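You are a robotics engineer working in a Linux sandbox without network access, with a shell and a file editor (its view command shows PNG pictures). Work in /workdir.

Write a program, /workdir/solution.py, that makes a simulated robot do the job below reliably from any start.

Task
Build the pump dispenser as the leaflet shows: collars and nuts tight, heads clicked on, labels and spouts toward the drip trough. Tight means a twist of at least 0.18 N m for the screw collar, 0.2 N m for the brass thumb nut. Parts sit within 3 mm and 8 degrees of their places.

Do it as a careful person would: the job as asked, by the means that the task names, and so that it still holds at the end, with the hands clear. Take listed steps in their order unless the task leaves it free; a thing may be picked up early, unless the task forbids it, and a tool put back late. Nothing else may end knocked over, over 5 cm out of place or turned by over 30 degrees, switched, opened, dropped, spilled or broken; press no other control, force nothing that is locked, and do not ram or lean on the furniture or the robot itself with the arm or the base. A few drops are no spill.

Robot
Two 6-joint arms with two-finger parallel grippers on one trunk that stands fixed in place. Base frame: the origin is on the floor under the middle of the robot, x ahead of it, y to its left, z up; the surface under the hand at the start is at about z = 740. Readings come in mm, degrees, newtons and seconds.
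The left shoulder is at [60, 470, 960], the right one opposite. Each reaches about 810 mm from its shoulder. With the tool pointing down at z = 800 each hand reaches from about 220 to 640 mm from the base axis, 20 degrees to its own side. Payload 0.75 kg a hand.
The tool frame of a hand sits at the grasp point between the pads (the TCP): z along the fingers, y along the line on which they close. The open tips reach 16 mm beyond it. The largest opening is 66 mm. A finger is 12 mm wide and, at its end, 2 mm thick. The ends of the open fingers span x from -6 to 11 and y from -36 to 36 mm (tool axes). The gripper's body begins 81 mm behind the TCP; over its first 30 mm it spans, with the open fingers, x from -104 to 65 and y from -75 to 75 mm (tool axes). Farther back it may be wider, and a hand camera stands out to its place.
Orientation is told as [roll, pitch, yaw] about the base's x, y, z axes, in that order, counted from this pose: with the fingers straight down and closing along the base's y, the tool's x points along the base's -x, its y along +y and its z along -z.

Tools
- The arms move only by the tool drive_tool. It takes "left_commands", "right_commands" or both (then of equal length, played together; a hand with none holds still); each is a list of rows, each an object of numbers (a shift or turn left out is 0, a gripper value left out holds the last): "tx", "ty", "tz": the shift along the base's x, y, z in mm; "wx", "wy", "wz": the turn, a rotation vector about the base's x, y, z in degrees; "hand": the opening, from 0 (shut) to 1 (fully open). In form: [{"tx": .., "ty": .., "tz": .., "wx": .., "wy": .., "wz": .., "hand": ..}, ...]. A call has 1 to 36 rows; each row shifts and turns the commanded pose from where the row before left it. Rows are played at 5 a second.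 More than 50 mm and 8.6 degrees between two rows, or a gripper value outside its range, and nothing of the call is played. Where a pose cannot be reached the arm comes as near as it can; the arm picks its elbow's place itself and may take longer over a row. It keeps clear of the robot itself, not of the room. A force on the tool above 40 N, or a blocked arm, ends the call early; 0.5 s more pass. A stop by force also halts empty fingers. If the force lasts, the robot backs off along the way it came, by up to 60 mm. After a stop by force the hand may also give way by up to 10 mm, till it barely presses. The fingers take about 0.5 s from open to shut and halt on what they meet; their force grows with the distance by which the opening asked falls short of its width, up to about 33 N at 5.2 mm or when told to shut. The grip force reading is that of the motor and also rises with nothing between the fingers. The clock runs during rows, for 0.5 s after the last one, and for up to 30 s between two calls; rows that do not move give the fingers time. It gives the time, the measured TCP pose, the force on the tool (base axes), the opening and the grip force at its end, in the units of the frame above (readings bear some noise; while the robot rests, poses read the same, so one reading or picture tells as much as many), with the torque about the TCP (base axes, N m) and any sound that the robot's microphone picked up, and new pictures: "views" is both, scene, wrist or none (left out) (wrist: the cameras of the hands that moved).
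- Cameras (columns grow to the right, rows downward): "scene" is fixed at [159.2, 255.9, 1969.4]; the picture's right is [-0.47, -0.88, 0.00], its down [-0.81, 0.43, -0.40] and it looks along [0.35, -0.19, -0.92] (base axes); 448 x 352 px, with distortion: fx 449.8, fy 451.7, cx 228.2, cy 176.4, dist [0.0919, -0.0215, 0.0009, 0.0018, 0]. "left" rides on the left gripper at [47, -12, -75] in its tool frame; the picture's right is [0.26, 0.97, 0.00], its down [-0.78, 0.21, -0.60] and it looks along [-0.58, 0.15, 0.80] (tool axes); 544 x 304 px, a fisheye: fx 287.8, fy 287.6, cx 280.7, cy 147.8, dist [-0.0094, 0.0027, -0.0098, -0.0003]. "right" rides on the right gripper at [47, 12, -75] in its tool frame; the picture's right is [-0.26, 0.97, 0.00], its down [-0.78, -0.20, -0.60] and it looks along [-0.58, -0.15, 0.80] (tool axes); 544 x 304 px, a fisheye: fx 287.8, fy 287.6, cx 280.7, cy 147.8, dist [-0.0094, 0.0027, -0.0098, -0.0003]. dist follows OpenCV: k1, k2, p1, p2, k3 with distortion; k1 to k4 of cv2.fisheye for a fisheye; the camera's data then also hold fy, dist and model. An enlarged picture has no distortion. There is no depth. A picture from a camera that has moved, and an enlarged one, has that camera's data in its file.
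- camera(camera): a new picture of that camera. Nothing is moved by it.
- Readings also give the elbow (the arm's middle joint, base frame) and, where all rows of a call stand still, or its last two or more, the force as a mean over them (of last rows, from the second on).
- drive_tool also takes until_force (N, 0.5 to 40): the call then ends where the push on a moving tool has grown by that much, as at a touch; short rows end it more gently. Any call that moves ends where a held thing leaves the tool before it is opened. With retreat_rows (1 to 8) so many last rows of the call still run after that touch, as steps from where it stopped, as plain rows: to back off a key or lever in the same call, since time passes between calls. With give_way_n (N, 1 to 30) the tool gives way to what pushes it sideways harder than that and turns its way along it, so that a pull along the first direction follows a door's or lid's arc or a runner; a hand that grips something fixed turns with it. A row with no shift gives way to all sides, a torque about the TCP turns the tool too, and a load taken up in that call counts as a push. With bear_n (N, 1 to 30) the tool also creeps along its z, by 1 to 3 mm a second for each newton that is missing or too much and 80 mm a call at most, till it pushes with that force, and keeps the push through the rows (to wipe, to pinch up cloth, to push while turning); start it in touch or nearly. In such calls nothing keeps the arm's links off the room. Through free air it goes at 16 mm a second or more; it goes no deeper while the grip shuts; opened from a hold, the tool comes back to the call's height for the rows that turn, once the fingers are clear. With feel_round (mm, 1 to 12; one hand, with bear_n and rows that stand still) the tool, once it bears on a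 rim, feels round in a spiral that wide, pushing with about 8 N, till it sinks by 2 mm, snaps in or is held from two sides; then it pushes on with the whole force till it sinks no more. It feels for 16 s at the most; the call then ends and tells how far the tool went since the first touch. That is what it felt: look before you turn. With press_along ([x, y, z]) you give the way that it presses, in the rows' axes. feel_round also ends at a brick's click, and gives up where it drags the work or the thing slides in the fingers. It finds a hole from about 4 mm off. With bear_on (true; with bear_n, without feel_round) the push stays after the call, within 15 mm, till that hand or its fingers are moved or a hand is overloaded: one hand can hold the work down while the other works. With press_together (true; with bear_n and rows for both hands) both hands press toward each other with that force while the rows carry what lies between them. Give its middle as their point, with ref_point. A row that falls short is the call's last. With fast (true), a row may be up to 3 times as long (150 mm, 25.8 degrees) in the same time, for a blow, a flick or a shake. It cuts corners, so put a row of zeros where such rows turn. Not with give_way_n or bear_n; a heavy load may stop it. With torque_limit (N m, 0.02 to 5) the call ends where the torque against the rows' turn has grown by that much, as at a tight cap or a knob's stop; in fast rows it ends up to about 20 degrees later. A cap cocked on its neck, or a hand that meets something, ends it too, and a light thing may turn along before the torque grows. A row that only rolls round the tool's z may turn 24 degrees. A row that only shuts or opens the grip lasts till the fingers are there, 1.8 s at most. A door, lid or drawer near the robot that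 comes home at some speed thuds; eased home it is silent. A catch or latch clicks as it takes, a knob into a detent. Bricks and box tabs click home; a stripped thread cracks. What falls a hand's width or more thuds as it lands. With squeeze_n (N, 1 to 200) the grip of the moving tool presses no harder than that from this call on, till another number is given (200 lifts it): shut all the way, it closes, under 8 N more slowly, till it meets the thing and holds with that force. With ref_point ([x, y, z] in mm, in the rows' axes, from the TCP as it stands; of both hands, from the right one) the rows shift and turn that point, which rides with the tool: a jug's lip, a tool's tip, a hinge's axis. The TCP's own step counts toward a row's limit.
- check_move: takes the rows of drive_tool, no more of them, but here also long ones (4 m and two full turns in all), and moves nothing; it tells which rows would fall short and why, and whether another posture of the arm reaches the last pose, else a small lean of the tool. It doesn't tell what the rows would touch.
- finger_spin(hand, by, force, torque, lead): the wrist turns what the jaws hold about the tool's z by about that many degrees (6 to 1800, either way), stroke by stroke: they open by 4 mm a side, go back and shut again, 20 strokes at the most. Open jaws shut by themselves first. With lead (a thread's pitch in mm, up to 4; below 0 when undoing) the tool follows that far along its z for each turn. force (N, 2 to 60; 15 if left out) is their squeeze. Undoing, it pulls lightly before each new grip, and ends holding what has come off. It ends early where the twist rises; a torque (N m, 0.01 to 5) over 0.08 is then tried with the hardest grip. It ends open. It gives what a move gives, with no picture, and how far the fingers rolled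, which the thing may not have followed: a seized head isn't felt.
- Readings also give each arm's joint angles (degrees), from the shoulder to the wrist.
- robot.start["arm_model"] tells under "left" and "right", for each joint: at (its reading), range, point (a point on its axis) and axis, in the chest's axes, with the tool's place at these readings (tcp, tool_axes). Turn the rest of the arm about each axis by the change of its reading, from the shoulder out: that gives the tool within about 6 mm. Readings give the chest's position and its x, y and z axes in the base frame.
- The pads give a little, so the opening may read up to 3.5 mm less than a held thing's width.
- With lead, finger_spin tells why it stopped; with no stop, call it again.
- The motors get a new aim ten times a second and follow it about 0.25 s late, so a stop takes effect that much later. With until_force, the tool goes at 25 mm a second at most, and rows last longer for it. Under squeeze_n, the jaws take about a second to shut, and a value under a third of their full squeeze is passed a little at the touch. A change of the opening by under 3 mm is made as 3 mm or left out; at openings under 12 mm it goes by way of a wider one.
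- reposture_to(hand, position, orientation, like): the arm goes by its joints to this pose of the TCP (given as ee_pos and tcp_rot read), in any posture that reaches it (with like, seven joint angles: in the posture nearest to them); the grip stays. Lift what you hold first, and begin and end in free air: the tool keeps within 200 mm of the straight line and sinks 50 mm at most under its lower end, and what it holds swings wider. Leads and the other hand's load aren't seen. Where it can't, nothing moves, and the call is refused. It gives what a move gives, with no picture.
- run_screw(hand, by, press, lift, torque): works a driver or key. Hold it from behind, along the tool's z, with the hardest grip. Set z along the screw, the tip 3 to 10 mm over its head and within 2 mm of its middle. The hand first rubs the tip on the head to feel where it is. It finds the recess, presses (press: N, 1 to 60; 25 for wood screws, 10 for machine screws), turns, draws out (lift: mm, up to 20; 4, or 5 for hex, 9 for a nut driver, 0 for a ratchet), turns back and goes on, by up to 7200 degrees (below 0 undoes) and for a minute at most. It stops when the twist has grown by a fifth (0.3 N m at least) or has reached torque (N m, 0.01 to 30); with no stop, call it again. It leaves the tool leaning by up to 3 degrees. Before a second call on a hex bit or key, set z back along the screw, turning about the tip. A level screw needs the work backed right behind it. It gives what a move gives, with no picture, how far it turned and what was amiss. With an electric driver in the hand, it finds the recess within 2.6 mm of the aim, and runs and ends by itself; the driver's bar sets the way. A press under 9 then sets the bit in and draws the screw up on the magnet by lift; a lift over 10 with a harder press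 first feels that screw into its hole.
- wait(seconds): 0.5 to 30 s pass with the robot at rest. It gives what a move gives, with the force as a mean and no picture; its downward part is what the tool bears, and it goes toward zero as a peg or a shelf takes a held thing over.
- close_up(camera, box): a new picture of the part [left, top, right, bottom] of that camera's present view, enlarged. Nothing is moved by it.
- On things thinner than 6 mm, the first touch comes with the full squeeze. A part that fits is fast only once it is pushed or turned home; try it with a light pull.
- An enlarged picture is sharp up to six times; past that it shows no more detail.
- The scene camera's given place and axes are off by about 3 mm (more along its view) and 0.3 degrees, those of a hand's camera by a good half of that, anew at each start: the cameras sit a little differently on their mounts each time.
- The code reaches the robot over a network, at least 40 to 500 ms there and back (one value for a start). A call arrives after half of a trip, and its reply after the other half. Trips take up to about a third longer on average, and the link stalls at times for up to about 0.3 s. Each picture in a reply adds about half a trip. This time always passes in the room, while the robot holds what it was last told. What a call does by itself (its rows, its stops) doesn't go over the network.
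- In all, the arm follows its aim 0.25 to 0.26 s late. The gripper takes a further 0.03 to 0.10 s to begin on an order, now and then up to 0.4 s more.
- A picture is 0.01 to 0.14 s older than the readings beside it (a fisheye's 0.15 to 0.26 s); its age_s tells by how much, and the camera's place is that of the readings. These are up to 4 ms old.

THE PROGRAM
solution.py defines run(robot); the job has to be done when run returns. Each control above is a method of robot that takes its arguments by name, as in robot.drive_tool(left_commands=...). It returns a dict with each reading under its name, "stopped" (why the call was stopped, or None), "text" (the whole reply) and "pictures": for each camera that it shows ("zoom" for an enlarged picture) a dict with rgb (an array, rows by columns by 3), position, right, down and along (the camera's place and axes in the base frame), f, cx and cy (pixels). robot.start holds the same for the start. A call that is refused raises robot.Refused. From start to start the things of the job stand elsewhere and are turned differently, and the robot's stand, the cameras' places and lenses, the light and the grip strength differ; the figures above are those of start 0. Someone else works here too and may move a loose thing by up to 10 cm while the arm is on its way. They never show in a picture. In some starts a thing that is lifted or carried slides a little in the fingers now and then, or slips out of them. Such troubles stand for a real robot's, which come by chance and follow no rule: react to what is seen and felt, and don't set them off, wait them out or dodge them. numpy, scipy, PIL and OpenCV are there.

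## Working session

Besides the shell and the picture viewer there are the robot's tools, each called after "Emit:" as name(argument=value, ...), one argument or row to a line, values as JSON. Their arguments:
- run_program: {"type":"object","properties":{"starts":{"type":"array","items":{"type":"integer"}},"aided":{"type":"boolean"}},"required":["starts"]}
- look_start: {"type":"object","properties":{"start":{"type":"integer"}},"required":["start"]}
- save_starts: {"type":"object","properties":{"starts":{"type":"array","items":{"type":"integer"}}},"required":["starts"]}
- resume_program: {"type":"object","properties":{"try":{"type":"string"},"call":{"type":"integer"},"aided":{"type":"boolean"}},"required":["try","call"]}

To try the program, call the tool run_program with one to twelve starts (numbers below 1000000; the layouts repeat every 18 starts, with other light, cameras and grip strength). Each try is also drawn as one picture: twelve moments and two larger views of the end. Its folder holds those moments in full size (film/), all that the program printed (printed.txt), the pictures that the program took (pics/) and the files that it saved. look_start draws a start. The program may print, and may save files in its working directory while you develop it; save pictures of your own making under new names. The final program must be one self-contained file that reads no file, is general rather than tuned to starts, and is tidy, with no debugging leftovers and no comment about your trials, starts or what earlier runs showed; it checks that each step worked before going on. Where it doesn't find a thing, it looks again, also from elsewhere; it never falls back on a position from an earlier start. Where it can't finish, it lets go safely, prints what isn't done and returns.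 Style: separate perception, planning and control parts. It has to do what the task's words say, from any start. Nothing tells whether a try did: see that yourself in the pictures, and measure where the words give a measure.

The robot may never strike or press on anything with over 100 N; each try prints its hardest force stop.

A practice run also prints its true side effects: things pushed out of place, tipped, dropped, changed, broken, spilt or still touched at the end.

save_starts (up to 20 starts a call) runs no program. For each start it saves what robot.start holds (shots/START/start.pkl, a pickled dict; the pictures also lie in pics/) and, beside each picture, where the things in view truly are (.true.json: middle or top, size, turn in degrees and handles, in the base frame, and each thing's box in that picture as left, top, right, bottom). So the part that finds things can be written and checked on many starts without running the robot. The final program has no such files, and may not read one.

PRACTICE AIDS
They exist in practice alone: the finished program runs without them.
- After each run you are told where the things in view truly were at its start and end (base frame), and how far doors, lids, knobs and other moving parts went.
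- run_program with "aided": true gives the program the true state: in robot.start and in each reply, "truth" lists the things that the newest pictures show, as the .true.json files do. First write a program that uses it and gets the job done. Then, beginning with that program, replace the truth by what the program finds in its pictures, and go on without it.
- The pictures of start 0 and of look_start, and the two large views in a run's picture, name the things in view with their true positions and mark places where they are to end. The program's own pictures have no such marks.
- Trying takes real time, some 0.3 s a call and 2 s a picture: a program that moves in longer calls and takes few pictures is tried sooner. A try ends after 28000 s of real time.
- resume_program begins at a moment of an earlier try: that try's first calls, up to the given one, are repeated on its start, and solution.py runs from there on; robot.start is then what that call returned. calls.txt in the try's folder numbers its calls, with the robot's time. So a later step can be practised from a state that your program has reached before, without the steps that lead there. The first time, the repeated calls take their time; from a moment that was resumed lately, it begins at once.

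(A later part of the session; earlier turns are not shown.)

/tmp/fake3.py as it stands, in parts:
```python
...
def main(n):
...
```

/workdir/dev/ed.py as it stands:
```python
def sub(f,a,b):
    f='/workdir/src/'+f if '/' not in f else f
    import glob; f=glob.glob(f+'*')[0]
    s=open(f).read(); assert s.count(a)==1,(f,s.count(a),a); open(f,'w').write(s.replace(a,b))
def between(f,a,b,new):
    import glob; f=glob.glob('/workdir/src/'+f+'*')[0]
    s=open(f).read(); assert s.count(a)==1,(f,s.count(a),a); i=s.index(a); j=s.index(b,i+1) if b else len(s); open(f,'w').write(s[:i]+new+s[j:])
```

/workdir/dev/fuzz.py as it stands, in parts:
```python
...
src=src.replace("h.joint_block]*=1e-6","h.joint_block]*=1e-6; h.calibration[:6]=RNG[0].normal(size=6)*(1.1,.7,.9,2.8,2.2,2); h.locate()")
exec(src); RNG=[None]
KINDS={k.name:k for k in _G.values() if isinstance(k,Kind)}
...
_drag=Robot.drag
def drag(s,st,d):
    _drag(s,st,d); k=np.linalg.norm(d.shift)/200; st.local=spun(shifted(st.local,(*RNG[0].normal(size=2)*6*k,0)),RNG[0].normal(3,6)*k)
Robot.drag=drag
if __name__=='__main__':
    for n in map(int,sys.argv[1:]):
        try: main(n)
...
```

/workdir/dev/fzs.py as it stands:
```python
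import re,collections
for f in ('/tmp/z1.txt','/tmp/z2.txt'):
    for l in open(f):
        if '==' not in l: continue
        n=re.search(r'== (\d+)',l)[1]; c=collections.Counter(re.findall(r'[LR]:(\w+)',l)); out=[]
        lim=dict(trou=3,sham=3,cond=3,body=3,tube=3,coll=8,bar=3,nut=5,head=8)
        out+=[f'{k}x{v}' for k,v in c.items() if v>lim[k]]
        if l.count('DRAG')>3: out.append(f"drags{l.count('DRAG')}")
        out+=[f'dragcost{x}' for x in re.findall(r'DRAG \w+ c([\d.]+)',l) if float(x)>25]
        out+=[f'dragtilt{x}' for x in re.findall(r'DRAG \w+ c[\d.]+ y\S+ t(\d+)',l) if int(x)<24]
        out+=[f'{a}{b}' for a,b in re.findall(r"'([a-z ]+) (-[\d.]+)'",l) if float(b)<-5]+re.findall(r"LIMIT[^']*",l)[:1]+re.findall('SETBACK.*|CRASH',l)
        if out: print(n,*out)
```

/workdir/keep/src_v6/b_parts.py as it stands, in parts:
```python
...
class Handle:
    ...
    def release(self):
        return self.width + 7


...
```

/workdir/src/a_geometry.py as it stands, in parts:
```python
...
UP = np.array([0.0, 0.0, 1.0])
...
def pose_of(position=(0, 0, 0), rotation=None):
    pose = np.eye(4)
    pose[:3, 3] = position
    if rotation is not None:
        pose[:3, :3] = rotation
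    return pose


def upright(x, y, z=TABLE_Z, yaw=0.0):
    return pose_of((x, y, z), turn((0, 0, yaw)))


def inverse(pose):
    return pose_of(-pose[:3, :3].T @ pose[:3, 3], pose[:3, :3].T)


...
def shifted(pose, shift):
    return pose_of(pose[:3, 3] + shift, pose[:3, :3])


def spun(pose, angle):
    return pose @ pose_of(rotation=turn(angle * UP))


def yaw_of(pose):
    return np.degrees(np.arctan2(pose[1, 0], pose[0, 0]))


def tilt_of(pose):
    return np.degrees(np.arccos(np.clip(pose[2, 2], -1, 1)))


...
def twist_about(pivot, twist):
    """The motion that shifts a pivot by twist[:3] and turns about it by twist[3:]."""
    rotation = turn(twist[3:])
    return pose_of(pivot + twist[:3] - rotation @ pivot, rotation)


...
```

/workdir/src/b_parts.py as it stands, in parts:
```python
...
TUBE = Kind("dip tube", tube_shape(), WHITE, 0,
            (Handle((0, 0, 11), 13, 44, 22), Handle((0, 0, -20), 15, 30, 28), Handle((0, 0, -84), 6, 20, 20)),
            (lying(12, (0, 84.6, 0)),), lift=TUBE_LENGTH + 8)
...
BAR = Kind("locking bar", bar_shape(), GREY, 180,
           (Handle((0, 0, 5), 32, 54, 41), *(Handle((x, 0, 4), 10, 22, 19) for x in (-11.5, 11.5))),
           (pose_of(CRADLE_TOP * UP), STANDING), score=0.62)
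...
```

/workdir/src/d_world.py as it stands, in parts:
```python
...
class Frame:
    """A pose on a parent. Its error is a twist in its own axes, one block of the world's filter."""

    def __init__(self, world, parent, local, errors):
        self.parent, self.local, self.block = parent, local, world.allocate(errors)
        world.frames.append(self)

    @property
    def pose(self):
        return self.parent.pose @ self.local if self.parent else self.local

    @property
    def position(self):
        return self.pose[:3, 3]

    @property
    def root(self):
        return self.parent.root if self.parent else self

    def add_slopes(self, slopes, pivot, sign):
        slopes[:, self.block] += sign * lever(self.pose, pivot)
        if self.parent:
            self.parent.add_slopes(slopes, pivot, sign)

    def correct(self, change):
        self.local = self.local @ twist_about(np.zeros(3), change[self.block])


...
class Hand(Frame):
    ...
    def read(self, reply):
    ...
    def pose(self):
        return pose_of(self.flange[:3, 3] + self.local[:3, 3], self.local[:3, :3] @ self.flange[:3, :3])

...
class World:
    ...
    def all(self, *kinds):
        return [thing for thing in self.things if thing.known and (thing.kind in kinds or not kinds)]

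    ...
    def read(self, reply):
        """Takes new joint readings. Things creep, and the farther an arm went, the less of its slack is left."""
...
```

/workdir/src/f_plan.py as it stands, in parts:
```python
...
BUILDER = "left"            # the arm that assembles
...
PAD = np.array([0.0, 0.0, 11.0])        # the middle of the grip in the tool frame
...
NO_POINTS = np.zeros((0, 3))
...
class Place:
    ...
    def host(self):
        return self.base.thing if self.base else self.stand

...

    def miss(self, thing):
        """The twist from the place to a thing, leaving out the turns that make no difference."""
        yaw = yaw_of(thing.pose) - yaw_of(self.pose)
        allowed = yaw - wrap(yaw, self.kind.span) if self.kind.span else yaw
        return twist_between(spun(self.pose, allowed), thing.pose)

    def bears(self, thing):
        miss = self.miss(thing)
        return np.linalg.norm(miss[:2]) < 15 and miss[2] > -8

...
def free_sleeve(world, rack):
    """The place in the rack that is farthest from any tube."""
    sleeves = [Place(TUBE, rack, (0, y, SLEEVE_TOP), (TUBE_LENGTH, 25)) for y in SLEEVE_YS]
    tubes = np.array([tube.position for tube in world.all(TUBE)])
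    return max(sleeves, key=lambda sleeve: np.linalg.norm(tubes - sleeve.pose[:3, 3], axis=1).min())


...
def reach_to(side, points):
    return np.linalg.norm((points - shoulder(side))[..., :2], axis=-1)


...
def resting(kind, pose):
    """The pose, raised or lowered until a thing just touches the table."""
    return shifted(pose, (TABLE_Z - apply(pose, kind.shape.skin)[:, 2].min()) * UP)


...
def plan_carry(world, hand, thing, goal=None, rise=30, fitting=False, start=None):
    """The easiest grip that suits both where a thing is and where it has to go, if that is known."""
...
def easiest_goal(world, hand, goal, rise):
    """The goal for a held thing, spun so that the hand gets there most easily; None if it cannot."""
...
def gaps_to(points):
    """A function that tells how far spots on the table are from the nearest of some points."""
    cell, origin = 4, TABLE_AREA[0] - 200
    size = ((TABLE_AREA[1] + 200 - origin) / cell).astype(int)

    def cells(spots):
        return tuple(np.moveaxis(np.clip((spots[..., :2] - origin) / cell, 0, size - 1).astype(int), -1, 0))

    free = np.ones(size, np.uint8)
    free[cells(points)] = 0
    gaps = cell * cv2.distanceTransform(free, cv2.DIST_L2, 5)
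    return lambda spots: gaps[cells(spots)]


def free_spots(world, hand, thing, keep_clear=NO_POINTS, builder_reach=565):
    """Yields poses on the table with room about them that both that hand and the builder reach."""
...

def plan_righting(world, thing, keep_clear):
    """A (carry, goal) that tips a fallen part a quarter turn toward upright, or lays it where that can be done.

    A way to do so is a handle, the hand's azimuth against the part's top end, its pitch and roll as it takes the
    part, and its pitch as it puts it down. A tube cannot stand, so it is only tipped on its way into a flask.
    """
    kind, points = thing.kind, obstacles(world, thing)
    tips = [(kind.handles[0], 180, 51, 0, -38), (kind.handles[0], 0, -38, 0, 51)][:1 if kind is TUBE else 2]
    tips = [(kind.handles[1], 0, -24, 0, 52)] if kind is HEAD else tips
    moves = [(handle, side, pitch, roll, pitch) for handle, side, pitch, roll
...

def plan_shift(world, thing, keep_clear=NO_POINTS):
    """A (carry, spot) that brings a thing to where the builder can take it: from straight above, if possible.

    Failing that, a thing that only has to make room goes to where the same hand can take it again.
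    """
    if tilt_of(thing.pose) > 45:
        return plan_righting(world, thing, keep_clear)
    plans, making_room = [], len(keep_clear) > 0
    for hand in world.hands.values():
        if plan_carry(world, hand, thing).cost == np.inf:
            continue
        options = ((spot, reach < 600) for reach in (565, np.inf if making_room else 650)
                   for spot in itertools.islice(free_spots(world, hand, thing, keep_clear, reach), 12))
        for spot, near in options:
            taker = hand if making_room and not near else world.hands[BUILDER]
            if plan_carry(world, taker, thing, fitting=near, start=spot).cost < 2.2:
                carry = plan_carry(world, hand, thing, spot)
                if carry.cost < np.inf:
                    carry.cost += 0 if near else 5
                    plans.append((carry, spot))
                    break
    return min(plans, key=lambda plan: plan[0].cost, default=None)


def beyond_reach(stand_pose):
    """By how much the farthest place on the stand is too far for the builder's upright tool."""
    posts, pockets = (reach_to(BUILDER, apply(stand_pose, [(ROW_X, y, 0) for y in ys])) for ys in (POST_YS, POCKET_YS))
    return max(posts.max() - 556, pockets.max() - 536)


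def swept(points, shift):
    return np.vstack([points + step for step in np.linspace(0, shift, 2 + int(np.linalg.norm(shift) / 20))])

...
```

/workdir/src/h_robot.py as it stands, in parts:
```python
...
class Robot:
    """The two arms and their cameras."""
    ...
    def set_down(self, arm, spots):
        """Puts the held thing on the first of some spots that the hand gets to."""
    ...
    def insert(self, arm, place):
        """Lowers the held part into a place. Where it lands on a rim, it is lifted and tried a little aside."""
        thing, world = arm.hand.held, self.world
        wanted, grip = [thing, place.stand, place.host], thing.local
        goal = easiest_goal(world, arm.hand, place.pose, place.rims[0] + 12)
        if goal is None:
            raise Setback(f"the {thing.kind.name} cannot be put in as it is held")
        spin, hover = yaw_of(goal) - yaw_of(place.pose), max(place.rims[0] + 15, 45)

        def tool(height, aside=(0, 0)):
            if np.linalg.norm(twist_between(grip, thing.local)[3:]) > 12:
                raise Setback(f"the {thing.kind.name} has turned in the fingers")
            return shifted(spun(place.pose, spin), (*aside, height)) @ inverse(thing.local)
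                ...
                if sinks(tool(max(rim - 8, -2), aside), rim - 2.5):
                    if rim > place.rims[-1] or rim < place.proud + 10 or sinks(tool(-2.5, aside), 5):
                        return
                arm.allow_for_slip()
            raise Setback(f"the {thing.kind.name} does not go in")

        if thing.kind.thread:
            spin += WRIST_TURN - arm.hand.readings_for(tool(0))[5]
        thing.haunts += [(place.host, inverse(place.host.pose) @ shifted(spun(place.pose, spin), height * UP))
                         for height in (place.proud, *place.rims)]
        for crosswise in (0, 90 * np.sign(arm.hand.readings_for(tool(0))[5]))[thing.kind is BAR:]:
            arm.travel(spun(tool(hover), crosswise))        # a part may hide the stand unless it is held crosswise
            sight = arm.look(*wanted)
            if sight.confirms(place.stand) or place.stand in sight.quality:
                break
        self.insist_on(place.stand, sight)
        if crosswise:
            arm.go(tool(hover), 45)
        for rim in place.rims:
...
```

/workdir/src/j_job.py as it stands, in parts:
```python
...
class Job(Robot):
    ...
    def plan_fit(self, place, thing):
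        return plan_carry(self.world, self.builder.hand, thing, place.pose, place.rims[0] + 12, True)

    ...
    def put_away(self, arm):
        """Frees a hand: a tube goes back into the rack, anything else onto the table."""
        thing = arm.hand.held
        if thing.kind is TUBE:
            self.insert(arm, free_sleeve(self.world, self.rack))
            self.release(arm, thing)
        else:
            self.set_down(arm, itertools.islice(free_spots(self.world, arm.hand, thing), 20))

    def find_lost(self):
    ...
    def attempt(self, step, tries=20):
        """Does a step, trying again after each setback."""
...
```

View /workdir/view/a.png

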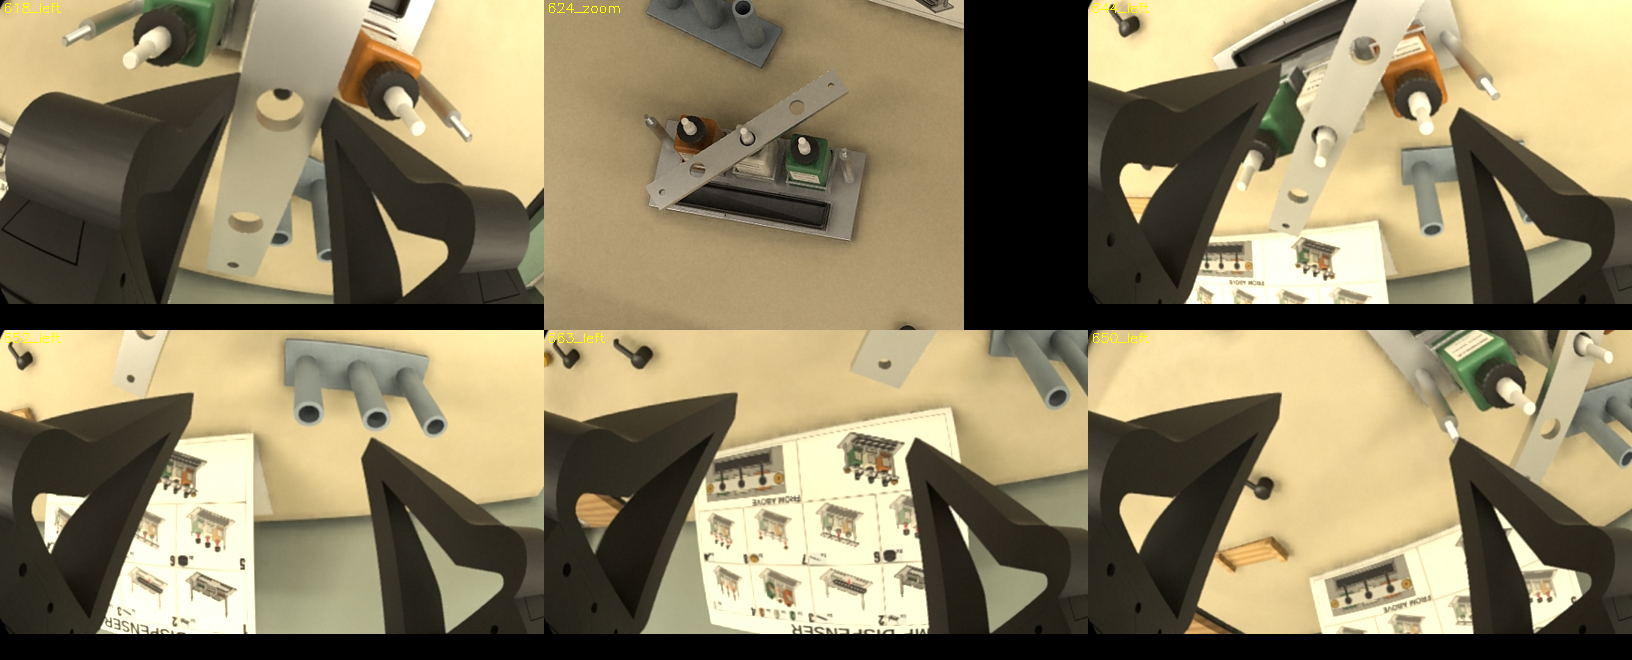

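```bash
cd /workdir/dev && python - <<'E'
from ed import *
sub('f','''    gaps = cell * cv2.distanceTransform(free, cv2.DIST_L2, 5)
''','''    gaps = cell * np.minimum(cv2.distanceTransform(free, cv2.DIST_L2, 5), size.sum())
''')
sub('f','''    def bears(self, thing):
''','''    def haunts(self, spin):
        """The (parent, local pose) in which a part that is dropped here may stay. The bar may swing about a stem."""
        drops = [(spin, height) for height in (self.proud, *self.rims)]
        drops += [(swing, 0) for swing in range(9, 180, 9) if self.kind is BAR]
        return [(self.host, inverse(self.host.pose) @ shifted(spun(self.pose, angle), height * UP))
                for angle, height in drops]

    def bears(self, thing):
''')
sub('h','''        thing.haunts += [(place.host, inverse(place.host.pose) @ shifted(spun(place.pose, spin), height * UP))
                         for height in (place.proud, *place.rims)]
''','''        thing.haunts += place.haunts(spin)
''')
sub('f','''def plan_righting(world, thing, keep_clear):
''','''def parking_spots(world, hand):
    """Yields poses to put a held thing down in: upright near the builder, upright anywhere, or as it is held."""
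    thing = hand.held
    yield from itertools.islice(free_spots(world, hand, thing), 20 * (thing.kind is not TUBE))
    anywhere = list(free_spots(world, hand, thing, builder_reach=np.inf))
    yield from anywhere * (thing.kind is not TUBE)
    yield from (resting(thing.kind, pose_of(spot[:3, 3], thing.pose[:3, :3])) for spot in anywhere)


def plan_righting(world, thing, keep_clear):
''')
sub('j','''        """Frees a hand: a tube goes back into the rack, anything else onto the table."""
        thing = arm.hand.held
        if thing.kind is TUBE:
            self.insert(arm, free_sleeve(self.world, self.rack))
            self.release(arm, thing)
        else:
            self.set_down(arm, itertools.islice(free_spots(self.world, arm.hand, thing), 20))
''','''        """Frees a hand: a tube goes back into the rack if it can, anything else onto the table."""
        thing, sleeve = arm.hand.held, free_sleeve(self.world, self.rack)
        if thing.kind is TUBE and easiest_goal(self.world, arm.hand, sleeve.pose, sleeve.rise) is not None:
            self.insert(arm, sleeve)
            self.release(arm, thing)
        else:
            self.set_down(arm, parking_spots(self.world, arm.hand))
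''')
sub('j','place.pose, place.rims[0] + 12, True)','place.pose, place.rise, True)')
sub('h','place.pose, place.rims[0] + 12)','place.pose, place.rise)')
sub('f','''    def miss(self, thing):
''','''    @property
    def rise(self):
        return self.rims[0] + 12

    def miss(self, thing):
''')
E
cd ..; sed -n 120,215p src/b_parts.py; cat src/d_world.py | sed -n 1,110p
```

```text
# Colours against the table's: bounds on log green, log red / green and log blue / green.
GREY = ((-0.55, -0.11, 0.08), (0.15, 0.0, 0.26))
SLATE = ((-1.1, -0.22, 0.1), (-0.2, -0.085, 0.4))
BLACK = ((-9.0, -0.16, 0.0), (-0.55, 0.06, 0.5))
WHITE = ((-0.12, -0.1, 0.045), (9.0, 0.03, 0.3))
ORANGE = ((-1.2, 0.26, -9.0), (0.2, 9.0, -0.1))
GREEN = ((-1.2, -9.0, -0.5), (0.2, -0.22, 0.2))
BRASS = ((-1.2, 0.05, -9.0), (0.4, 0.3, -0.35))
WOOD = ((-1.0, 0.08, -0.4), (0.0, 0.3, -0.05))


@dataclass(frozen=True)
class Handle:
    """Where the pads close on a part."""
    point: tuple
    width: float
    approach: float             # the opening on the way there
    release: float              # the opening to let go of it
    play: float = 4.0           # how far from the width the pads may stop in a sound grip


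@dataclass(frozen=True, eq=False)
class Kind:
    name: str
    shape: Shape
    colour: tuple
    span: float = 360.0         # the range of turns about z that are told apart; 0 if round
    handles: tuple = ()         # the usual one, then those for awkward cases
    rests: tuple = (np.eye(4),)     # its poses on a table at the origin: as laid out, then as fallen
    lift: float = 25.0          # how far it has to rise to come free
    thread: float = 0.0         # how far it sinks in a turn
    tight: float = 0.0          # N m
    flat: tuple = ()            # two radii between which its top is flat and its underside is not
    score: float = 0.5          # how well it has to match to count as found


def lying(height, *turns):
    return pose_of(height * UP, functools.reduce(np.matmul, map(turn, turns)))


STANDING, SIDEWAYS, OVER = np.eye(4), (0, 90, 0), (0, 180, 0)
STAND = Kind("stand", stand_shape(), GREY, score=0.42)
TROUGH = Kind("drip trough", trough_shape(), BLACK, 180, (Handle((0, 0, 17.5), 33, 55, 36),), score=0.68)
SHAMPOO = Kind("shampoo flask", flask_shape(), ORANGE, 360,
               (Handle((0, 0, 101), 24, 46, 31), Handle((0, 0, 42), 51, 66, 64, 10)),
               (STANDING, lying(22, (0, -90, 0)), lying(29, (0, -90, 0), (0, 0, 45))), score=0.57)
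CONDITIONER = replace(SHAMPOO, name="conditioner flask", colour=WHITE)
BODY_WASH = replace(SHAMPOO, name="body wash flask", colour=GREEN)
TUBE = Kind("dip tube", tube_shape(), WHITE, 0,
            (Handle((0, 0, 11), 13, 44, 22), Handle((0, 0, -20), 15, 30, 28), Handle((0, 0, -84), 6, 20, 20)),
            (lying(12, (0, 84.6, 0)),), lift=TUBE_LENGTH + 8)
COLLAR = Kind("screw collar", collar_shape(), BLACK, 0, (Handle((0, 0, 11), 32, 54, 39),),
              (STANDING, lying(16, SIDEWAYS), lying(17, OVER)), thread=3, tight=0.18, flat=(9.5, 13.8), score=0.68)
BAR = Kind("locking bar", bar_shape(), GREY, 180,
           (Handle((0, 0, 5), 32, 54, 41), *(Handle((x, 0, 4), 10, 22, 19) for x in (-11.5, 11.5))),
           (pose_of(CRADLE_TOP * UP), STANDING), score=0.62)
NUT = Kind("thumb nut", nut_shape(), BRASS, 0, (Handle((0, 0, 10), 25.5, 47, 37),),
           (STANDING, lying(12.9, SIDEWAYS), lying(15, OVER)), thread=1, tight=0.2, flat=(5.5, 10.5))
HEAD = Kind("pump head", head_shape(), BLACK, 360, (Handle((0, 0, 11), 23, 45, 32), Handle((0, 0, 5), 23, 36, 30)),
            (STANDING, lying(11.4, SIDEWAYS), lying(22.5, OVER),
             lying(11.4, SIDEWAYS, (0, 0, 99.5)), lying(11.4, SIDEWAYS, (0, 0, -99.5))), score=0.68)
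RACK = Kind("tube rack", rack_shape(), SLATE, 180, score=0.45)
CRADLE = Kind("bar rest", cradle_shape(), WOOD, 180)
LEAFLET = Kind("leaflet", leaflet_shape(), WHITE, 60, rests=(lying(0, (0, 30, 0)),))
FLASKS = (SHAMPOO, CONDITIONER, BODY_WASH)      # from left to right, as on the leaflet


# ======================================================================================
# The robot
# ======================================================================================

SIDES = {"left": -1, "right": 1}
TOOL_DOWN = np.diag([-1.0, 1.0, -1.0])
UPPER_ARM, FOREARM, HAND_LENGTH = np.array([59.55, 0.0, 300.0]), 300.0, 200.0
FULL_OPENING, TIP_Z, PAD_GIVE = 66.0, 16.0, 1.5

# Convex hulls of a shut finger in the tool frame.
BLADE = np.array([(8.8, -0.2, 16), (8.8, 0.8, 16), (-1.2, -0.3, 16.1), (-29.5, 7.4, -68.5),
                  (24.9, 39.7, -68.5), (24.9, 9, -68.5), (-29.5, 39.7, -68.5)])
KNUCKLE = np.array([(17.7 + 10.5 * np.cos(a), y, -50.5 + 10.5 * np.sin(a))
                    for a in np.radians(range(-90, 91, 30)) for y in (6, 25)]
                   + [(x, y, -80) for x in (-20, 18) for y in (8, 34)])
# The gripper's rail, its two cameras and the wrist as boxes in the tool frame.
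HAND_BOXES = np.array([[(-38, -75, -150), (38, 75, -68)], [(-104, -28, -150), (0, 28, -81)],
                       [(0, -32, -120), (66, 32, -66)], [(-40, -45, -245), (40, 45, -150)]])


def shoulder(side):
    return np.array([60.0, -470.0 * SIDES[side], 960.0])


def links(side, joints):
    """The pose of each link; the last one is the tool."""
    roll, pitch = SIDES[side] * UP, np.array([0.0, 1.0, 0.0])
    offsets = (shoulder(side), 0 * UP, UPPER_ARM, FOREARM * UP, 0 * UP, HAND_LENGTH * UP)
# ======================================================================================
# Perception: where everything is, and how well that is known
# ======================================================================================

CREEP = (0.05, 0.05, 0.02, 0.02, 0.02, 0.04)      # how far a thing may move unnoticed during a call


class Frame:
    """A pose on a parent. Its error is a twist in its own axes, one block of the world's filter."""

    def __init__(self, world, parent, local, errors):
        self.parent, self.local, self.block = parent, local, world.allocate(errors)
        world.frames.append(self)

    @property
    def pose(self):
        return self.parent.pose @ self.local if self.parent else self.local

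    @property
    def position(self):
        return self.pose[:3, 3]

    @property
    def root(self):
        return self.parent.root if self.parent else self

    def add_slopes(self, slopes, pivot, sign):
        slopes[:, self.block] += sign * lever(self.pose, pivot)
        if self.parent:
            self.parent.add_slopes(slopes, pivot, sign)

    def correct(self, change):
        self.local = self.local @ twist_about(np.zeros(3), change[self.block])


class Thing(Frame):
    def __init__(self, world, kind):
        super().__init__(world, None, np.eye(4), np.ones(6))
        self.kind, self.lost, self.fitted = kind, True, False
        self.handle = kind.handles[0] if kind.handles else None
        self.haunts = []        # (parent, local pose) pairs that it may have dropped into
        world.things.append(self)

    @property
    def known(self):
        return not self.lost and (not isinstance(self.parent, Thing) or self.parent.known)

    @property
    def loose(self):
        return self.handle is not None and self.parent is None

    @property
    def body(self):
        return self.kind.shape, self.pose

    @property
    def skin(self):
        return apply(self.pose, self.kind.shape.skin)

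    @property
    def grip_point(self):
        return apply(self.pose, self.handle.point)


class Hand(Frame):
    """The true tool pose: the joint readings, plus offsets and flex, plus passing slack in the base's axes."""

    OFFSETS = (1.2, 0.7, 0.9, 3.0, 2.5, 2.5)
    FLEX = (0.01, 1.5, 1.5, 6.0, 6.0, 0.01)
    SLACK = np.array([1.5, 1.5, 1.5, 0.5, 0.5, 0.5])

    def __init__(self, world, side, start):
        super().__init__(world, None, np.eye(4), self.SLACK)
        self.side, self.held = side, None
        self.failures = []      # postures in which a move or a grasp went wrong
        self.calibration, self.joint_block = np.zeros(12), world.allocate(self.OFFSETS + self.FLEX)
        self.read(start)
        mount = inverse(self.reading) @ View(start["pictures"][side]).pose
        self.camera = Frame(world, self, mount, (1.3, 1.3, 1.3, 0.15, 0.15, 0.15))

    def read(self, reply):
        rotation = Rotation.from_euler("xyz", reply[self.side + "_tcp_rot"], degrees=True).as_matrix()
        self.reading = pose_of(reply[self.side + "_ee_pos"], rotation @ TOOL_DOWN)
        self.opening = reply[self.side + "_width"]
        self.push = reply[self.side + "_ft_force"][2]
        self.twist = -self.reading[:3, 2] @ reply[self.side + "_torque"]
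        rounded = np.delete(reply[self.side + "_joint angles"], 2).astype(float)
        slopes = jacobian(self.side, rounded)
        miss = twist_between(tool_pose(self.side, rounded), self.reading)
        self.joints = rounded + np.linalg.solve(slopes.T @ slopes + np.eye(6), slopes.T @ miss)
        self.load = gravity_load(self.side, self.joints)
        self.locate()

    def locate(self):
        self.true_joints = self.joints + self.calibration[:6] + self.calibration[6:] * self.load
        self.flange = tool_pose(self.side, self.true_joints)

    @property
    def pose(self):
        return pose_of(self.flange[:3, 3] + self.local[:3, 3], self.local[:3, :3] @ self.flange[:3, :3])

    def readings_for(self, pose):
        """The joint readings at which the tool truly has that pose."""
        flange = pose_of(pose[:3, 3] - self.local[:3, 3], self.local[:3, :3].T @ pose[:3, :3])
        joints = joints_for(self.side, flange) - self.calibration[:6]
        return joints - self.calibration[6:] * gravity_load(self.side, joints)

    def add_slopes(self, slopes, pivot, sign):
        slopes[:, self.block] += sign * lever(pose_of(self.position), pivot)
        columns = jacobian(self.side, self.true_joints, pivot)
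```

```bash
cd /workdir/dev && python - <<'E'
from ed import *
sub('f','''    yield from itertools.islice(free_spots(world, hand, thing), 20 * (thing.kind is not TUBE))
    anywhere = list(free_spots(world, hand, thing, builder_reach=np.inf))
    yield from anywhere * (thing.kind is not TUBE)
    yield from (resting(thing.kind, pose_of(spot[:3, 3], thing.pose[:3, :3])) for spot in anywhere)
''','''    anywhere = functools.partial(free_spots, world, hand, thing, builder_reach=np.inf)
    if thing.kind is not TUBE:
        yield from itertools.islice(free_spots(world, hand, thing), 20)
        yield from anywhere()
    yield from (resting(thing.kind, pose_of(spot[:3, 3], thing.pose[:3, :3])) for spot in anywhere())
''')
sub('j','''        thing, sleeve = arm.hand.held, free_sleeve(self.world, self.rack)
        if thing.kind is TUBE and easiest_goal(self.world, arm.hand, sleeve.pose, sleeve.rise) is not None:
''','''        thing = arm.hand.held
        sleeve = thing.kind is TUBE and free_sleeve(self.world, self.rack)
        if sleeve and easiest_goal(self.world, arm.hand, sleeve.pose, sleeve.rise) is not None:
''')
s=open('fuzz.py').read()
s=s.replace("exec(src); RNG=[None]","""src=src.replace("            st()\\n","            j.attempt(st,6)\\n")
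src=src.replace("near[0].handle.width-1 if near else 0","(near[0].handle.width-1 if near[0].handle.width!=10 else s.web) if near else 0").replace("s.notes=[]","s.notes=[]; s.web=(9,6)[n//18%2]")
exec(src); RNG=[None]
_pick=Robot.pick
def pick(s,c):
    arm=_pick(s,c); t=c.thing; t.local=twist_about(PAD,RNG[0].normal(size=6)*(1,.2,1,1,2.5,1))@t.local; return arm
Robot.pick=pick
_print=print
def print(*a,**k):
    if a and str(a[0]).startswith('Trying'): _print(' RETRY['+a[0][17:]+']',end='')
    else: _print(*a,**k)""")
s=s.replace("RNG[0].normal(size=2)*6*k,0)),RNG[0].normal(3,6)*k)","RNG[0].normal(size=2)*10*k,0)),RNG[0].normal(2,9)*k)")
open('fuzz.py','w').write(s)
s=open('fzs.py').read()
s=s.replace("re.findall('SETBACK.*|CRASH',l)","re.findall(r'RETRY\\[.*?\\]|SETBACK.*|CRASH',l)")
open('fzs.py','w').write(s)
E
cd ..; cat > dev/t141.py <<'E'
import sys
exec(open('/workdir/dev/fuzz.py').read().replace("if __name__=='__main__':\n    for n","if False:\n    for n"))
def drag(s,st,d):
    _drag(s,st,d)
    if beyond_reach(st.pose)<10: st.local=upright(360,125,yaw=-13)
Robot.drag=drag
for n in sys.argv[1:]: main(int(n))
E
export OMP_NUM_THREADS=1; python dev/t141.py 33 69 > /tmp/a.txt 2>&1 & python dev/t141.py 141 15 ; wait; cat /tmp/a.txt
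```

```text
[141 moved screw collar [329. -42.] [286.  23.]]== 141  o  o  L:sham(0.3 t0)  >  L:cond(0.3 t0)  >  L:trou(1.1 t0)  >  DRAG left c4.0 y-0 t24 [-120.    0.]  DRAG left c4.5 y-3 t24 [-25. 117.]  L:trou(6.1 t0)   ! ['stand 0.2']  o ! ['stand -1.5']  o  o  L:sham(0.4 t0)    o  o  L:cond(0.3 t0)    o  o  L:body(0.4 t0)    o  L:tube(3.0 t0)    L:tube(3.0 t0)    L:tube(3.1 t0)    R:coll(0.4 t0)  x275  L:coll(2.8 t36)  >  L:coll(6.2 t12) ! ['stand 2.7', 'stand -0.3', 'stand -0.2']  > ! ['stand -0.7']  L:coll(1.5 t0)    L:coll(1.5 t0) ! ['stand 1.6']    L:coll(1.6 t0)    R:bar(12.2 t30) ! ['stand 2.7']  > RETRY[there is nowhere to put the locking bar.]  >  R:bar(7.9 t24)  >  L:bar(1.4 t12)  >  L:bar(2.1 t0)    R:nut(0.8 t0)  x255  R:nut(6.1 t24)  x255 RETRY[there is nowhere to put the thumb nut.]  > ! ['locking bar 1.6', 'locking bar 2.3']  L:nut(3.7 t36)  >  L:nut(1.4 t0)    L:nut(1.6 t0)    R:head(6.0 t12)  >  R:head(2.0 t24)  x295  R:head(4.5 t24)  x255  L:head(3.3 t24)  >  L:head(1.0 t0)    L:head(2.0 t0)    L:head(2.8 t0)    o
   sim 997s calls 450 cpu 79s
== 15  o  o  L:sham(0.3 t0)  >  L:cond(0.3 t0)  >  L:trou(1.3 t12)  >  DRAG left c4.3 y-0 t32 [-120.    0.]  DRAG left c4.5 y-3 t24 [-25. 117.]  L:trou(6.4 t0)   ! ['stand -0.4']  o ! ['stand -2.3']  o  o  L:sham(0.4 t0)    o  o  L:cond(0.3 t0)    o  o  L:body(0.4 t0)    o  L:tube(3.0 t0)    L:tube(3.0 t0)    L:tube(3.1 t0)    R:coll(0.5 t0)  x265  L:coll(2.9 t36)  >  L:coll(1.5 t0)    L:coll(1.6 t0) ! ['stand 1.5']    L:coll(7.0 t0) ! ['stand 2.0', 'stand -2.0', 'stand -2.1']   ! ['stand -1.9']  R:bar(12.9 t30) ! ['stand 2.8']  > RETRY[there is nowhere to put the locking bar.]  > RETRY[no locking bar can be taken to its place.] RETRY[no locking bar can be taken to its place.] RETRY[no locking bar can be taken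 to its place.] RETRY[no locking bar can be taken to its place.] SETBACK no locking bar can be taken to its place

   sim 566s calls 256 cpu 110s
[33 moved pump head [ 548. -154.] [ 509. -226.]]== 33  o  o  L:sham(0.3 t0)  >  L:cond(0.3 t0)  >  L:trou(1.2 t0)  >  DRAG left c4.3 y-0 t32 [-120.    0.]  DRAG left c4.5 y-3 t24 [-27. 127.]  L:trou(6.2 t0)   ! ['stand 3.8', 'stand -0.6']  o ! ['stand -2.5']  o  o  L:sham(0.4 t0)    o  o  L:cond(0.3 t0)    o  o  L:body(0.4 t0)    o  L:tube(3.0 t0)    L:tube(3.0 t0)    L:tube(3.1 t0)    R:coll(0.5 t0)  x265  L:coll(2.8 t36)  >  L:coll(1.5 t0)    L:coll(1.6 t0) ! ['stand 1.7']    L:coll(5.5 t0) ! ['stand 0.2', 'stand 0.1']   ! ['stand 3.4'] RETRY[no locking bar can be taken to its place.] RETRY[no locking bar can be taken to its place.] RETRY[no locking bar can be taken to its place.] RETRY[no locking bar can be taken to its place.] RETRY[no locking bar can be taken to its place.] SETBACK no locking bar can be taken to its place

   sim 538s calls 244 cpu 102s
== 69  o  o  L:sham(0.3 t0)  >  L:cond(0.3 t0)  >  L:trou(1.2 t0)  >  DRAG left c4.4 y-0 t32 [-120.    0.]  DRAG left c4.6 y-3 t24 [-27. 127.]  L:trou(6.1 t0)   ! ['stand 0.4']  o ! ['stand -1.5']  o  o  L:sham(0.4 t0)    o  o  L:cond(0.3 t0)    o  o  L:body(0.4 t0)    o  L:tube(3.0 t0)    L:tube(3.0 t0)    L:tube(3.1 t0)    R:coll(1.3 t12)  x265  L:coll(2.9 t36)  >  L:coll(1.6 t0)    L:coll(1.8 t0) ! ['stand 1.4']    L:coll(5.4 t0) ! ['stand 3.9', 'stand 0.1', 'stand -0.1']   ! ['stand 0.1'] RETRY[no locking bar can be taken to its place.] RETRY[no locking bar can be taken to its place.] RETRY[no locking bar can be taken to its place.] RETRY[no locking bar can be taken to its place.] RETRY[no locking bar can be taken to its place.] SETBACK no locking bar can be taken to its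 place

   sim 536s calls 244 cpu 99s
```

```bash
cd /workdir/dev && python - <<'E'
from ed import *
s=open('/workdir/src/f_plan.py').read()
a=s.index('def plan_shift('); b=s.index('def beyond_reach(')
s=s[:a]+'''def plan_shift(world, thing, keep_clear=NO_POINTS):
    """A (carry, spot) that brings a thing to where the builder can take it: from straight above, if possible.

    Failing that, it goes to where the same hand gets a better grip on it, or where it makes room if that is all.
    """
    if tilt_of(thing.pose) > 45:
        return plan_righting(world, thing, keep_clear)
    builder = world.hands[BUILDER]
    as_it_lies = {hand: plan_carry(world, hand, thing).cost for hand in world.hands.values()}

    def relays(hand, rank):
        """Yields plans; the higher the rank, the farther off and the harder to take the thing may be left."""
        taker, reach, limit = [(builder, 565, 2.2), (builder, 650, 2.2), (builder, 720, as_it_lies[builder] - 0.5),
                               (hand, np.inf, as_it_lies[hand] - 1)][rank]
        if rank and len(keep_clear):
            taker, reach, limit = hand, np.inf, 2.2 * rank
        for spot in itertools.islice(free_spots(world, hand, thing, keep_clear, reach), 12 if rank < 2 else 250):
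            onward = plan_carry(world, taker, thing, fitting=not rank, start=spot).cost
            carry = onward < min(limit, 6) and plan_carry(world, hand, thing, spot)
            if carry and carry.cost < np.inf:
                yield replace(carry, cost=carry.cost + max(onward - 2.2, 0) + 5 * rank), spot

    plans = []
    for rank, hand in itertools.product(range(4), as_it_lies):
        ideal = as_it_lies[hand] + 5 * rank
        options = itertools.islice(relays(hand, rank), 4)
        while min((plan[0].cost for plan in plans), default=np.inf) > ideal + 2 and (plan := next(options, None)):
            plans.append(plan)
    return min(plans, key=lambda plan: plan[0].cost, default=None)


'''+s[b:]
open('/workdir/src/f_plan.py','w').write(s)
E
cd ..; python --version; export OMP_NUM_THREADS=1; python dev/t141.py 33 69 > /tmp/a.txt 2>&1 & python dev/t141.py 141 15 > /tmp/b.txt 2>&1; wait; cat /tmp/a.txt /tmp/b.txt | sed 's/== \([0-9]*\).*L:tube/\1/'
```

```text
Python 3.13.15
[33 moved pump head [ 548. -154.] [ 509. -226.]]33(3.1 t0)    R:coll(0.5 t0)  x265  R:coll(2.0 t12)  x265  L:coll(1.5 t0)    L:coll(2.7 t0) ! ['stand 1.7']    L:coll(5.5 t0) ! ['stand 0.2', 'stand 0.1']   ! ['stand 3.4']  R:bar(15.7 t30) ! ['stand 2.3']  >  L:bar(3.2 t36)  >  L:bar(2.1 t0)    R:nut(0.7 t0)  x255  R:nut(1.8 t12)  x255  L:nut(1.5 t0)    L:nut(2.7 t0)    R:head(6.0 t12)  >  R:head(7.0 t24)  >  R:head(5.9 t12)  >  L:head(4.0 t24)  >  L:head(3.6 t12)  >  L:head(2.6 t24)  >  L:head(0.9 t0)    L:head(0.9 t0)    L:head(1.0 t0)    o
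   sim 980s calls 440 cpu 78s
69(3.1 t0)    R:coll(1.3 t12)  x265  L:coll(2.9 t36)  >  L:coll(1.6 t0)    L:coll(1.8 t0) ! ['stand 1.4']    L:coll(5.4 t0) ! ['stand 3.9', 'stand 0.1', 'stand -0.1']   ! ['stand 0.1']  R:bar(15.7 t30) ! ['stand 1.8']  >  L:bar(3.3 t36)  >  L:bar(2.1 t0)    R:nut(2.0 t12)  x255  R:nut(4.5 t12)  x255  L:nut(1.9 t0)    L:nut(2.8 t0)    R:head(6.0 t12)  >  R:head(5.8 t12)  >  R:head(2.2 t0)  x285  L:head(3.3 t24)  > RETRY[there is nowhere to put the pump head.]  >  L:head(2.7 t24)  >  L:head(0.9 t0)    L:head(1.0 t0)    L:head(1.8 t0)    o
   sim 954s calls 430 cpu 75s
[141 moved screw collar [329. -42.] [286.  23.]]141(3.1 t0)    R:coll(0.4 t0)  x275  R:coll(2.2 t12)  x265 RETRY[there is nowhere to put the screw collar.]  >  L:coll(1.6 t12)  >  L:coll(6.2 t12) ! ['stand 2.7', 'stand -0.3', 'stand -0.2']  > ! ['stand -0.7']  L:coll(1.5 t0)    L:coll(1.5 t0) ! ['stand 1.6']    L:coll(1.6 t0)    R:bar(12.2 t30) ! ['stand 2.8']  > RETRY[there is nowhere to put the locking bar.]  >  R:bar(7.8 t24)  >  L:bar(1.4 t12)  >  L:bar(2.1 t0)    R:nut(0.8 t0)  x255  R:nut(2.0 t12)  x255  L:nut(1.5 t0)    L:nut(2.9 t0)    R:head(6.0 t12)  >  R:head(2.1 t24)  x295  R:head(4.5 t24)  x255  L:head(3.3 t24)  >  L:head(1.0 t0)    L:head(2.0 t0)    L:head(2.8 t0)    o
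   sim 994s calls 450 cpu 77s
15(3.1 t0)    R:coll(0.5 t0)  x265  R:coll(2.4 t12)  x265  L:coll(1.5 t0)    L:coll(2.4 t0) ! ['stand 1.5']    L:coll(7.0 t0) ! ['stand 2.0', 'stand -2.0', 'stand -2.1']   ! ['stand -1.9']  R:bar(12.9 t30) ! ['stand 2.8']  > RETRY[there is nowhere to put the locking bar.]  >  R:bar(10.4 t0)  >  L:bar(2.9 t24)  >  L:bar(2.1 t0)    R:nut(0.8 t0)  x255  R:nut(1.9 t12)  x255  L:nut(1.4 t0)    L:nut(2.5 t0)    R:head(6.1 t12)  >  R:head(1.2 t12)  x285  R:head(5.9 t12)  >  L:head(3.3 t24)  >  L:head(2.6 t24)  >  L:head(0.9 t0)    L:head(1.0 t0)    L:head(2.5 t0)    o
   sim 978s calls 440 cpu 77s
```

```bash
cd /workdir; cat > dev/tst.py <<'E'
import sys,io,contextlib
exec(open('/workdir/dev/fuzz.py').read().replace("if __name__=='__main__':\n    for n","if False:\n    for n"))
_steps=Job.steps
Job.steps=lambda s:_steps(s)[:2]
import re
for n in map(int,sys.argv[1:]):
    o=io.StringIO()
    with contextlib.redirect_stdout(o): main(n)
    o=o.getvalue(); st=J.stand
    print(n%18,n,st.position[:2].round(),round(yaw_of(st.pose)),'R',round(reach_to('right',st.skin).min()),'picks',o.count(':'),re.findall(r'DRAG (\w)\w+ c([\d.]+) y\S+ t\d+ (\[.*?\])',o),*re.findall('RETRY.*?]|SETBACK.*',o),flush=True)
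E
export OMP_NUM_THREADS=1; python dev/tst.py $(seq 0 2 53) > /tmp/a.txt 2>&1 & python dev/tst.py $(seq 1 2 53) > /tmp/b.txt 2>&1; wait; cat /tmp/a.txt /tmp/b.txt | sort -n | tr -d "'(),." | tr -s ' '
```

```text
0 0 [419 264] 24 R 694 picks 6 [l 47 [-129 178] l 48 [-16 12]]
0 18 [435 248] -8 R 670 picks 4 [l 48 [-129 178]]
0 36 [446 253] -3 R 680 picks 5 [l 45 [-129 178]]
1 1 [414 184] -23 R 614 picks 4 [l 86 [-53 39] l 33 [-113 82]]
1 19 [425 198] 2 R 623 picks 4 [l 86 [-53 39] l 36 [-104 94]]
1 37 [418 192] -19 R 619 picks 3 [l 74 [-107 78] l 37 [-52 47]]
2 2 [401 232] 7 R 643 picks 2 [l 43 [-111 100]]
2 20 [469 289] -6 R 722 picks 1 [l 46 [-53 162]]
2 38 [453 295] -10 R 722 picks 0 [l 46 [-56 171]]
3 21 [438 257] -8 R 680 picks 3 [l 41 [-141 127]]
3 3 [427 268] 1 R 685 picks 3 [l 44 [-149 134]]
3 39 [446 257] 15 R 692 picks 3 [l 42 [-141 127]]
4 22 [472 225] -28 R 679 picks 3 [l 63 [-118 162]]
4 4 [475 212] -30 R 670 picks 3 [l 65 [-118 162]]
4 40 [476 225] -26 R 680 picks 3 [l 63 [-118 162]]
5 23 [467 263] 5 R 701 picks 2 [l 47 [-48 225]]
5 41 [465 289] -21 R 728 picks 2 [l 47 [-48 225]]
5 5 [470 284] 1 R 720 picks 2 [l 47 [-48 225]]
6 24 [417 243] 37 R 695 picks 4 [l 55 [-147 163]]
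6 42 [416 237] -6 R 652 picks 4 [l 51 [-147 163]]
6 6 [439 276] 1 R 697 picks 4 [l 52 [-129 178]]
7 25 [399 186] -9 R 599 picks 6 [r 50 [-180 0] l 78 [ 0 162] l 44 [-24 55]]
7 43 [399 201] -20 R 620 picks 6 [r 51 [-180 0] l 47 [ 0 270]]
7 7 [342 174] -21 R 575 picks 6 [r 50 [-220 0] l 51 [ 0 220]]
8 26 [477 306] 3 R 742 picks 3 [l 98 [-39 68] l 42 [-85 147]]
8 44 [468 273] 2 R 709 picks 5 [l 100 [-40 70] l 41 [-107 119]]
8 8 [482 288] -1 R 729 picks 4 [l 100 [-33 74] l 41 [-100 111]]
9 27 [433 306] 47 R 775 picks 2 [l 49 [-127 141]]
9 45 [446 309] 28 R 751 picks 2 [l 47 [-118 162]]
9 9 [458 319] 27 R 766 picks 2 [l 42 [-118 162]]
10 10 [388 174] -22 R 593 picks 3 [l 42 [-183 81]]
10 28 [414 180] -9 R 601 picks 2 [l 42 [-183 81]]
10 46 [401 175] -30 R 602 picks 3 [l 42 [-183 81]]
11 11 [346 158] -4 R 550 picks 3 [l 44 [-259 27] l 40 [-4 40]]
11 29 [368 172] -17 R 579 picks 5 [l 45 [-120 0] l 39 [-74 82]]
11 47 [427 192] -26 R 628 picks 3 [l 44 [-120 0] l 44 [-19 88]]
12 12 [410 243] 31 R 682 picks 5 [l 91 [-104 116] l 52 [-60 67]]
12 30 [401 244] 28 R 673 picks 4 [l 94 [-104 116] l 52 [-67 74]]
12 48 [431 273] 21 R 705 picks 5 [l 92 [-92 126] l 43 [-67 74]]
13 13 [451 272] 12 R 705 picks 5 [l 86 [-61 137] l 47 [-47 65]]
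13 31 [422 234] 5 R 653 picks 3 [l 62 [-129 178]]
13 49 [433 236] -3 R 659 picks 3 [l 62 [-129 178]]
14 14 [446 200] -25 R 644 picks 1 [l 33 [-146 65]]
14 32 [439 207] -27 R 648 picks 2 [l 33 [-146 65]]
14 50 [495 271] -27 R 730 picks 2 [l 36 [-107 119]]
15 15 [409 206] -8 R 622 picks 3 [l 43 [-120 0] l 47 [-25 117]]
15 33 [397 219] 1 R 628 picks 4 [l 43 [-120 0] l 45 [-29 137]]
15 51 [417 223] 2 R 641 picks 3 [l 43 [-120 0] l 46 [-29 137]]
16 16 [444 295] 6 R 718 picks 3 [l 41 [-69 155]]
16 34 [436 260] -4 R 682 picks 4 [l 43 [-94 129]]
16 52 [426 226] 10 R 652 picks 4 [l 41 [-100 111]]
17 17 [458 234] -5 R 669 picks 3 [l 43 [-90 156]]
17 35 [438 239] -10 R 665 picks 3 [l 43 [-90 156]]
17 53 [428 229] 5 R 652 picks 3 [l 42 [-106 146]]
```

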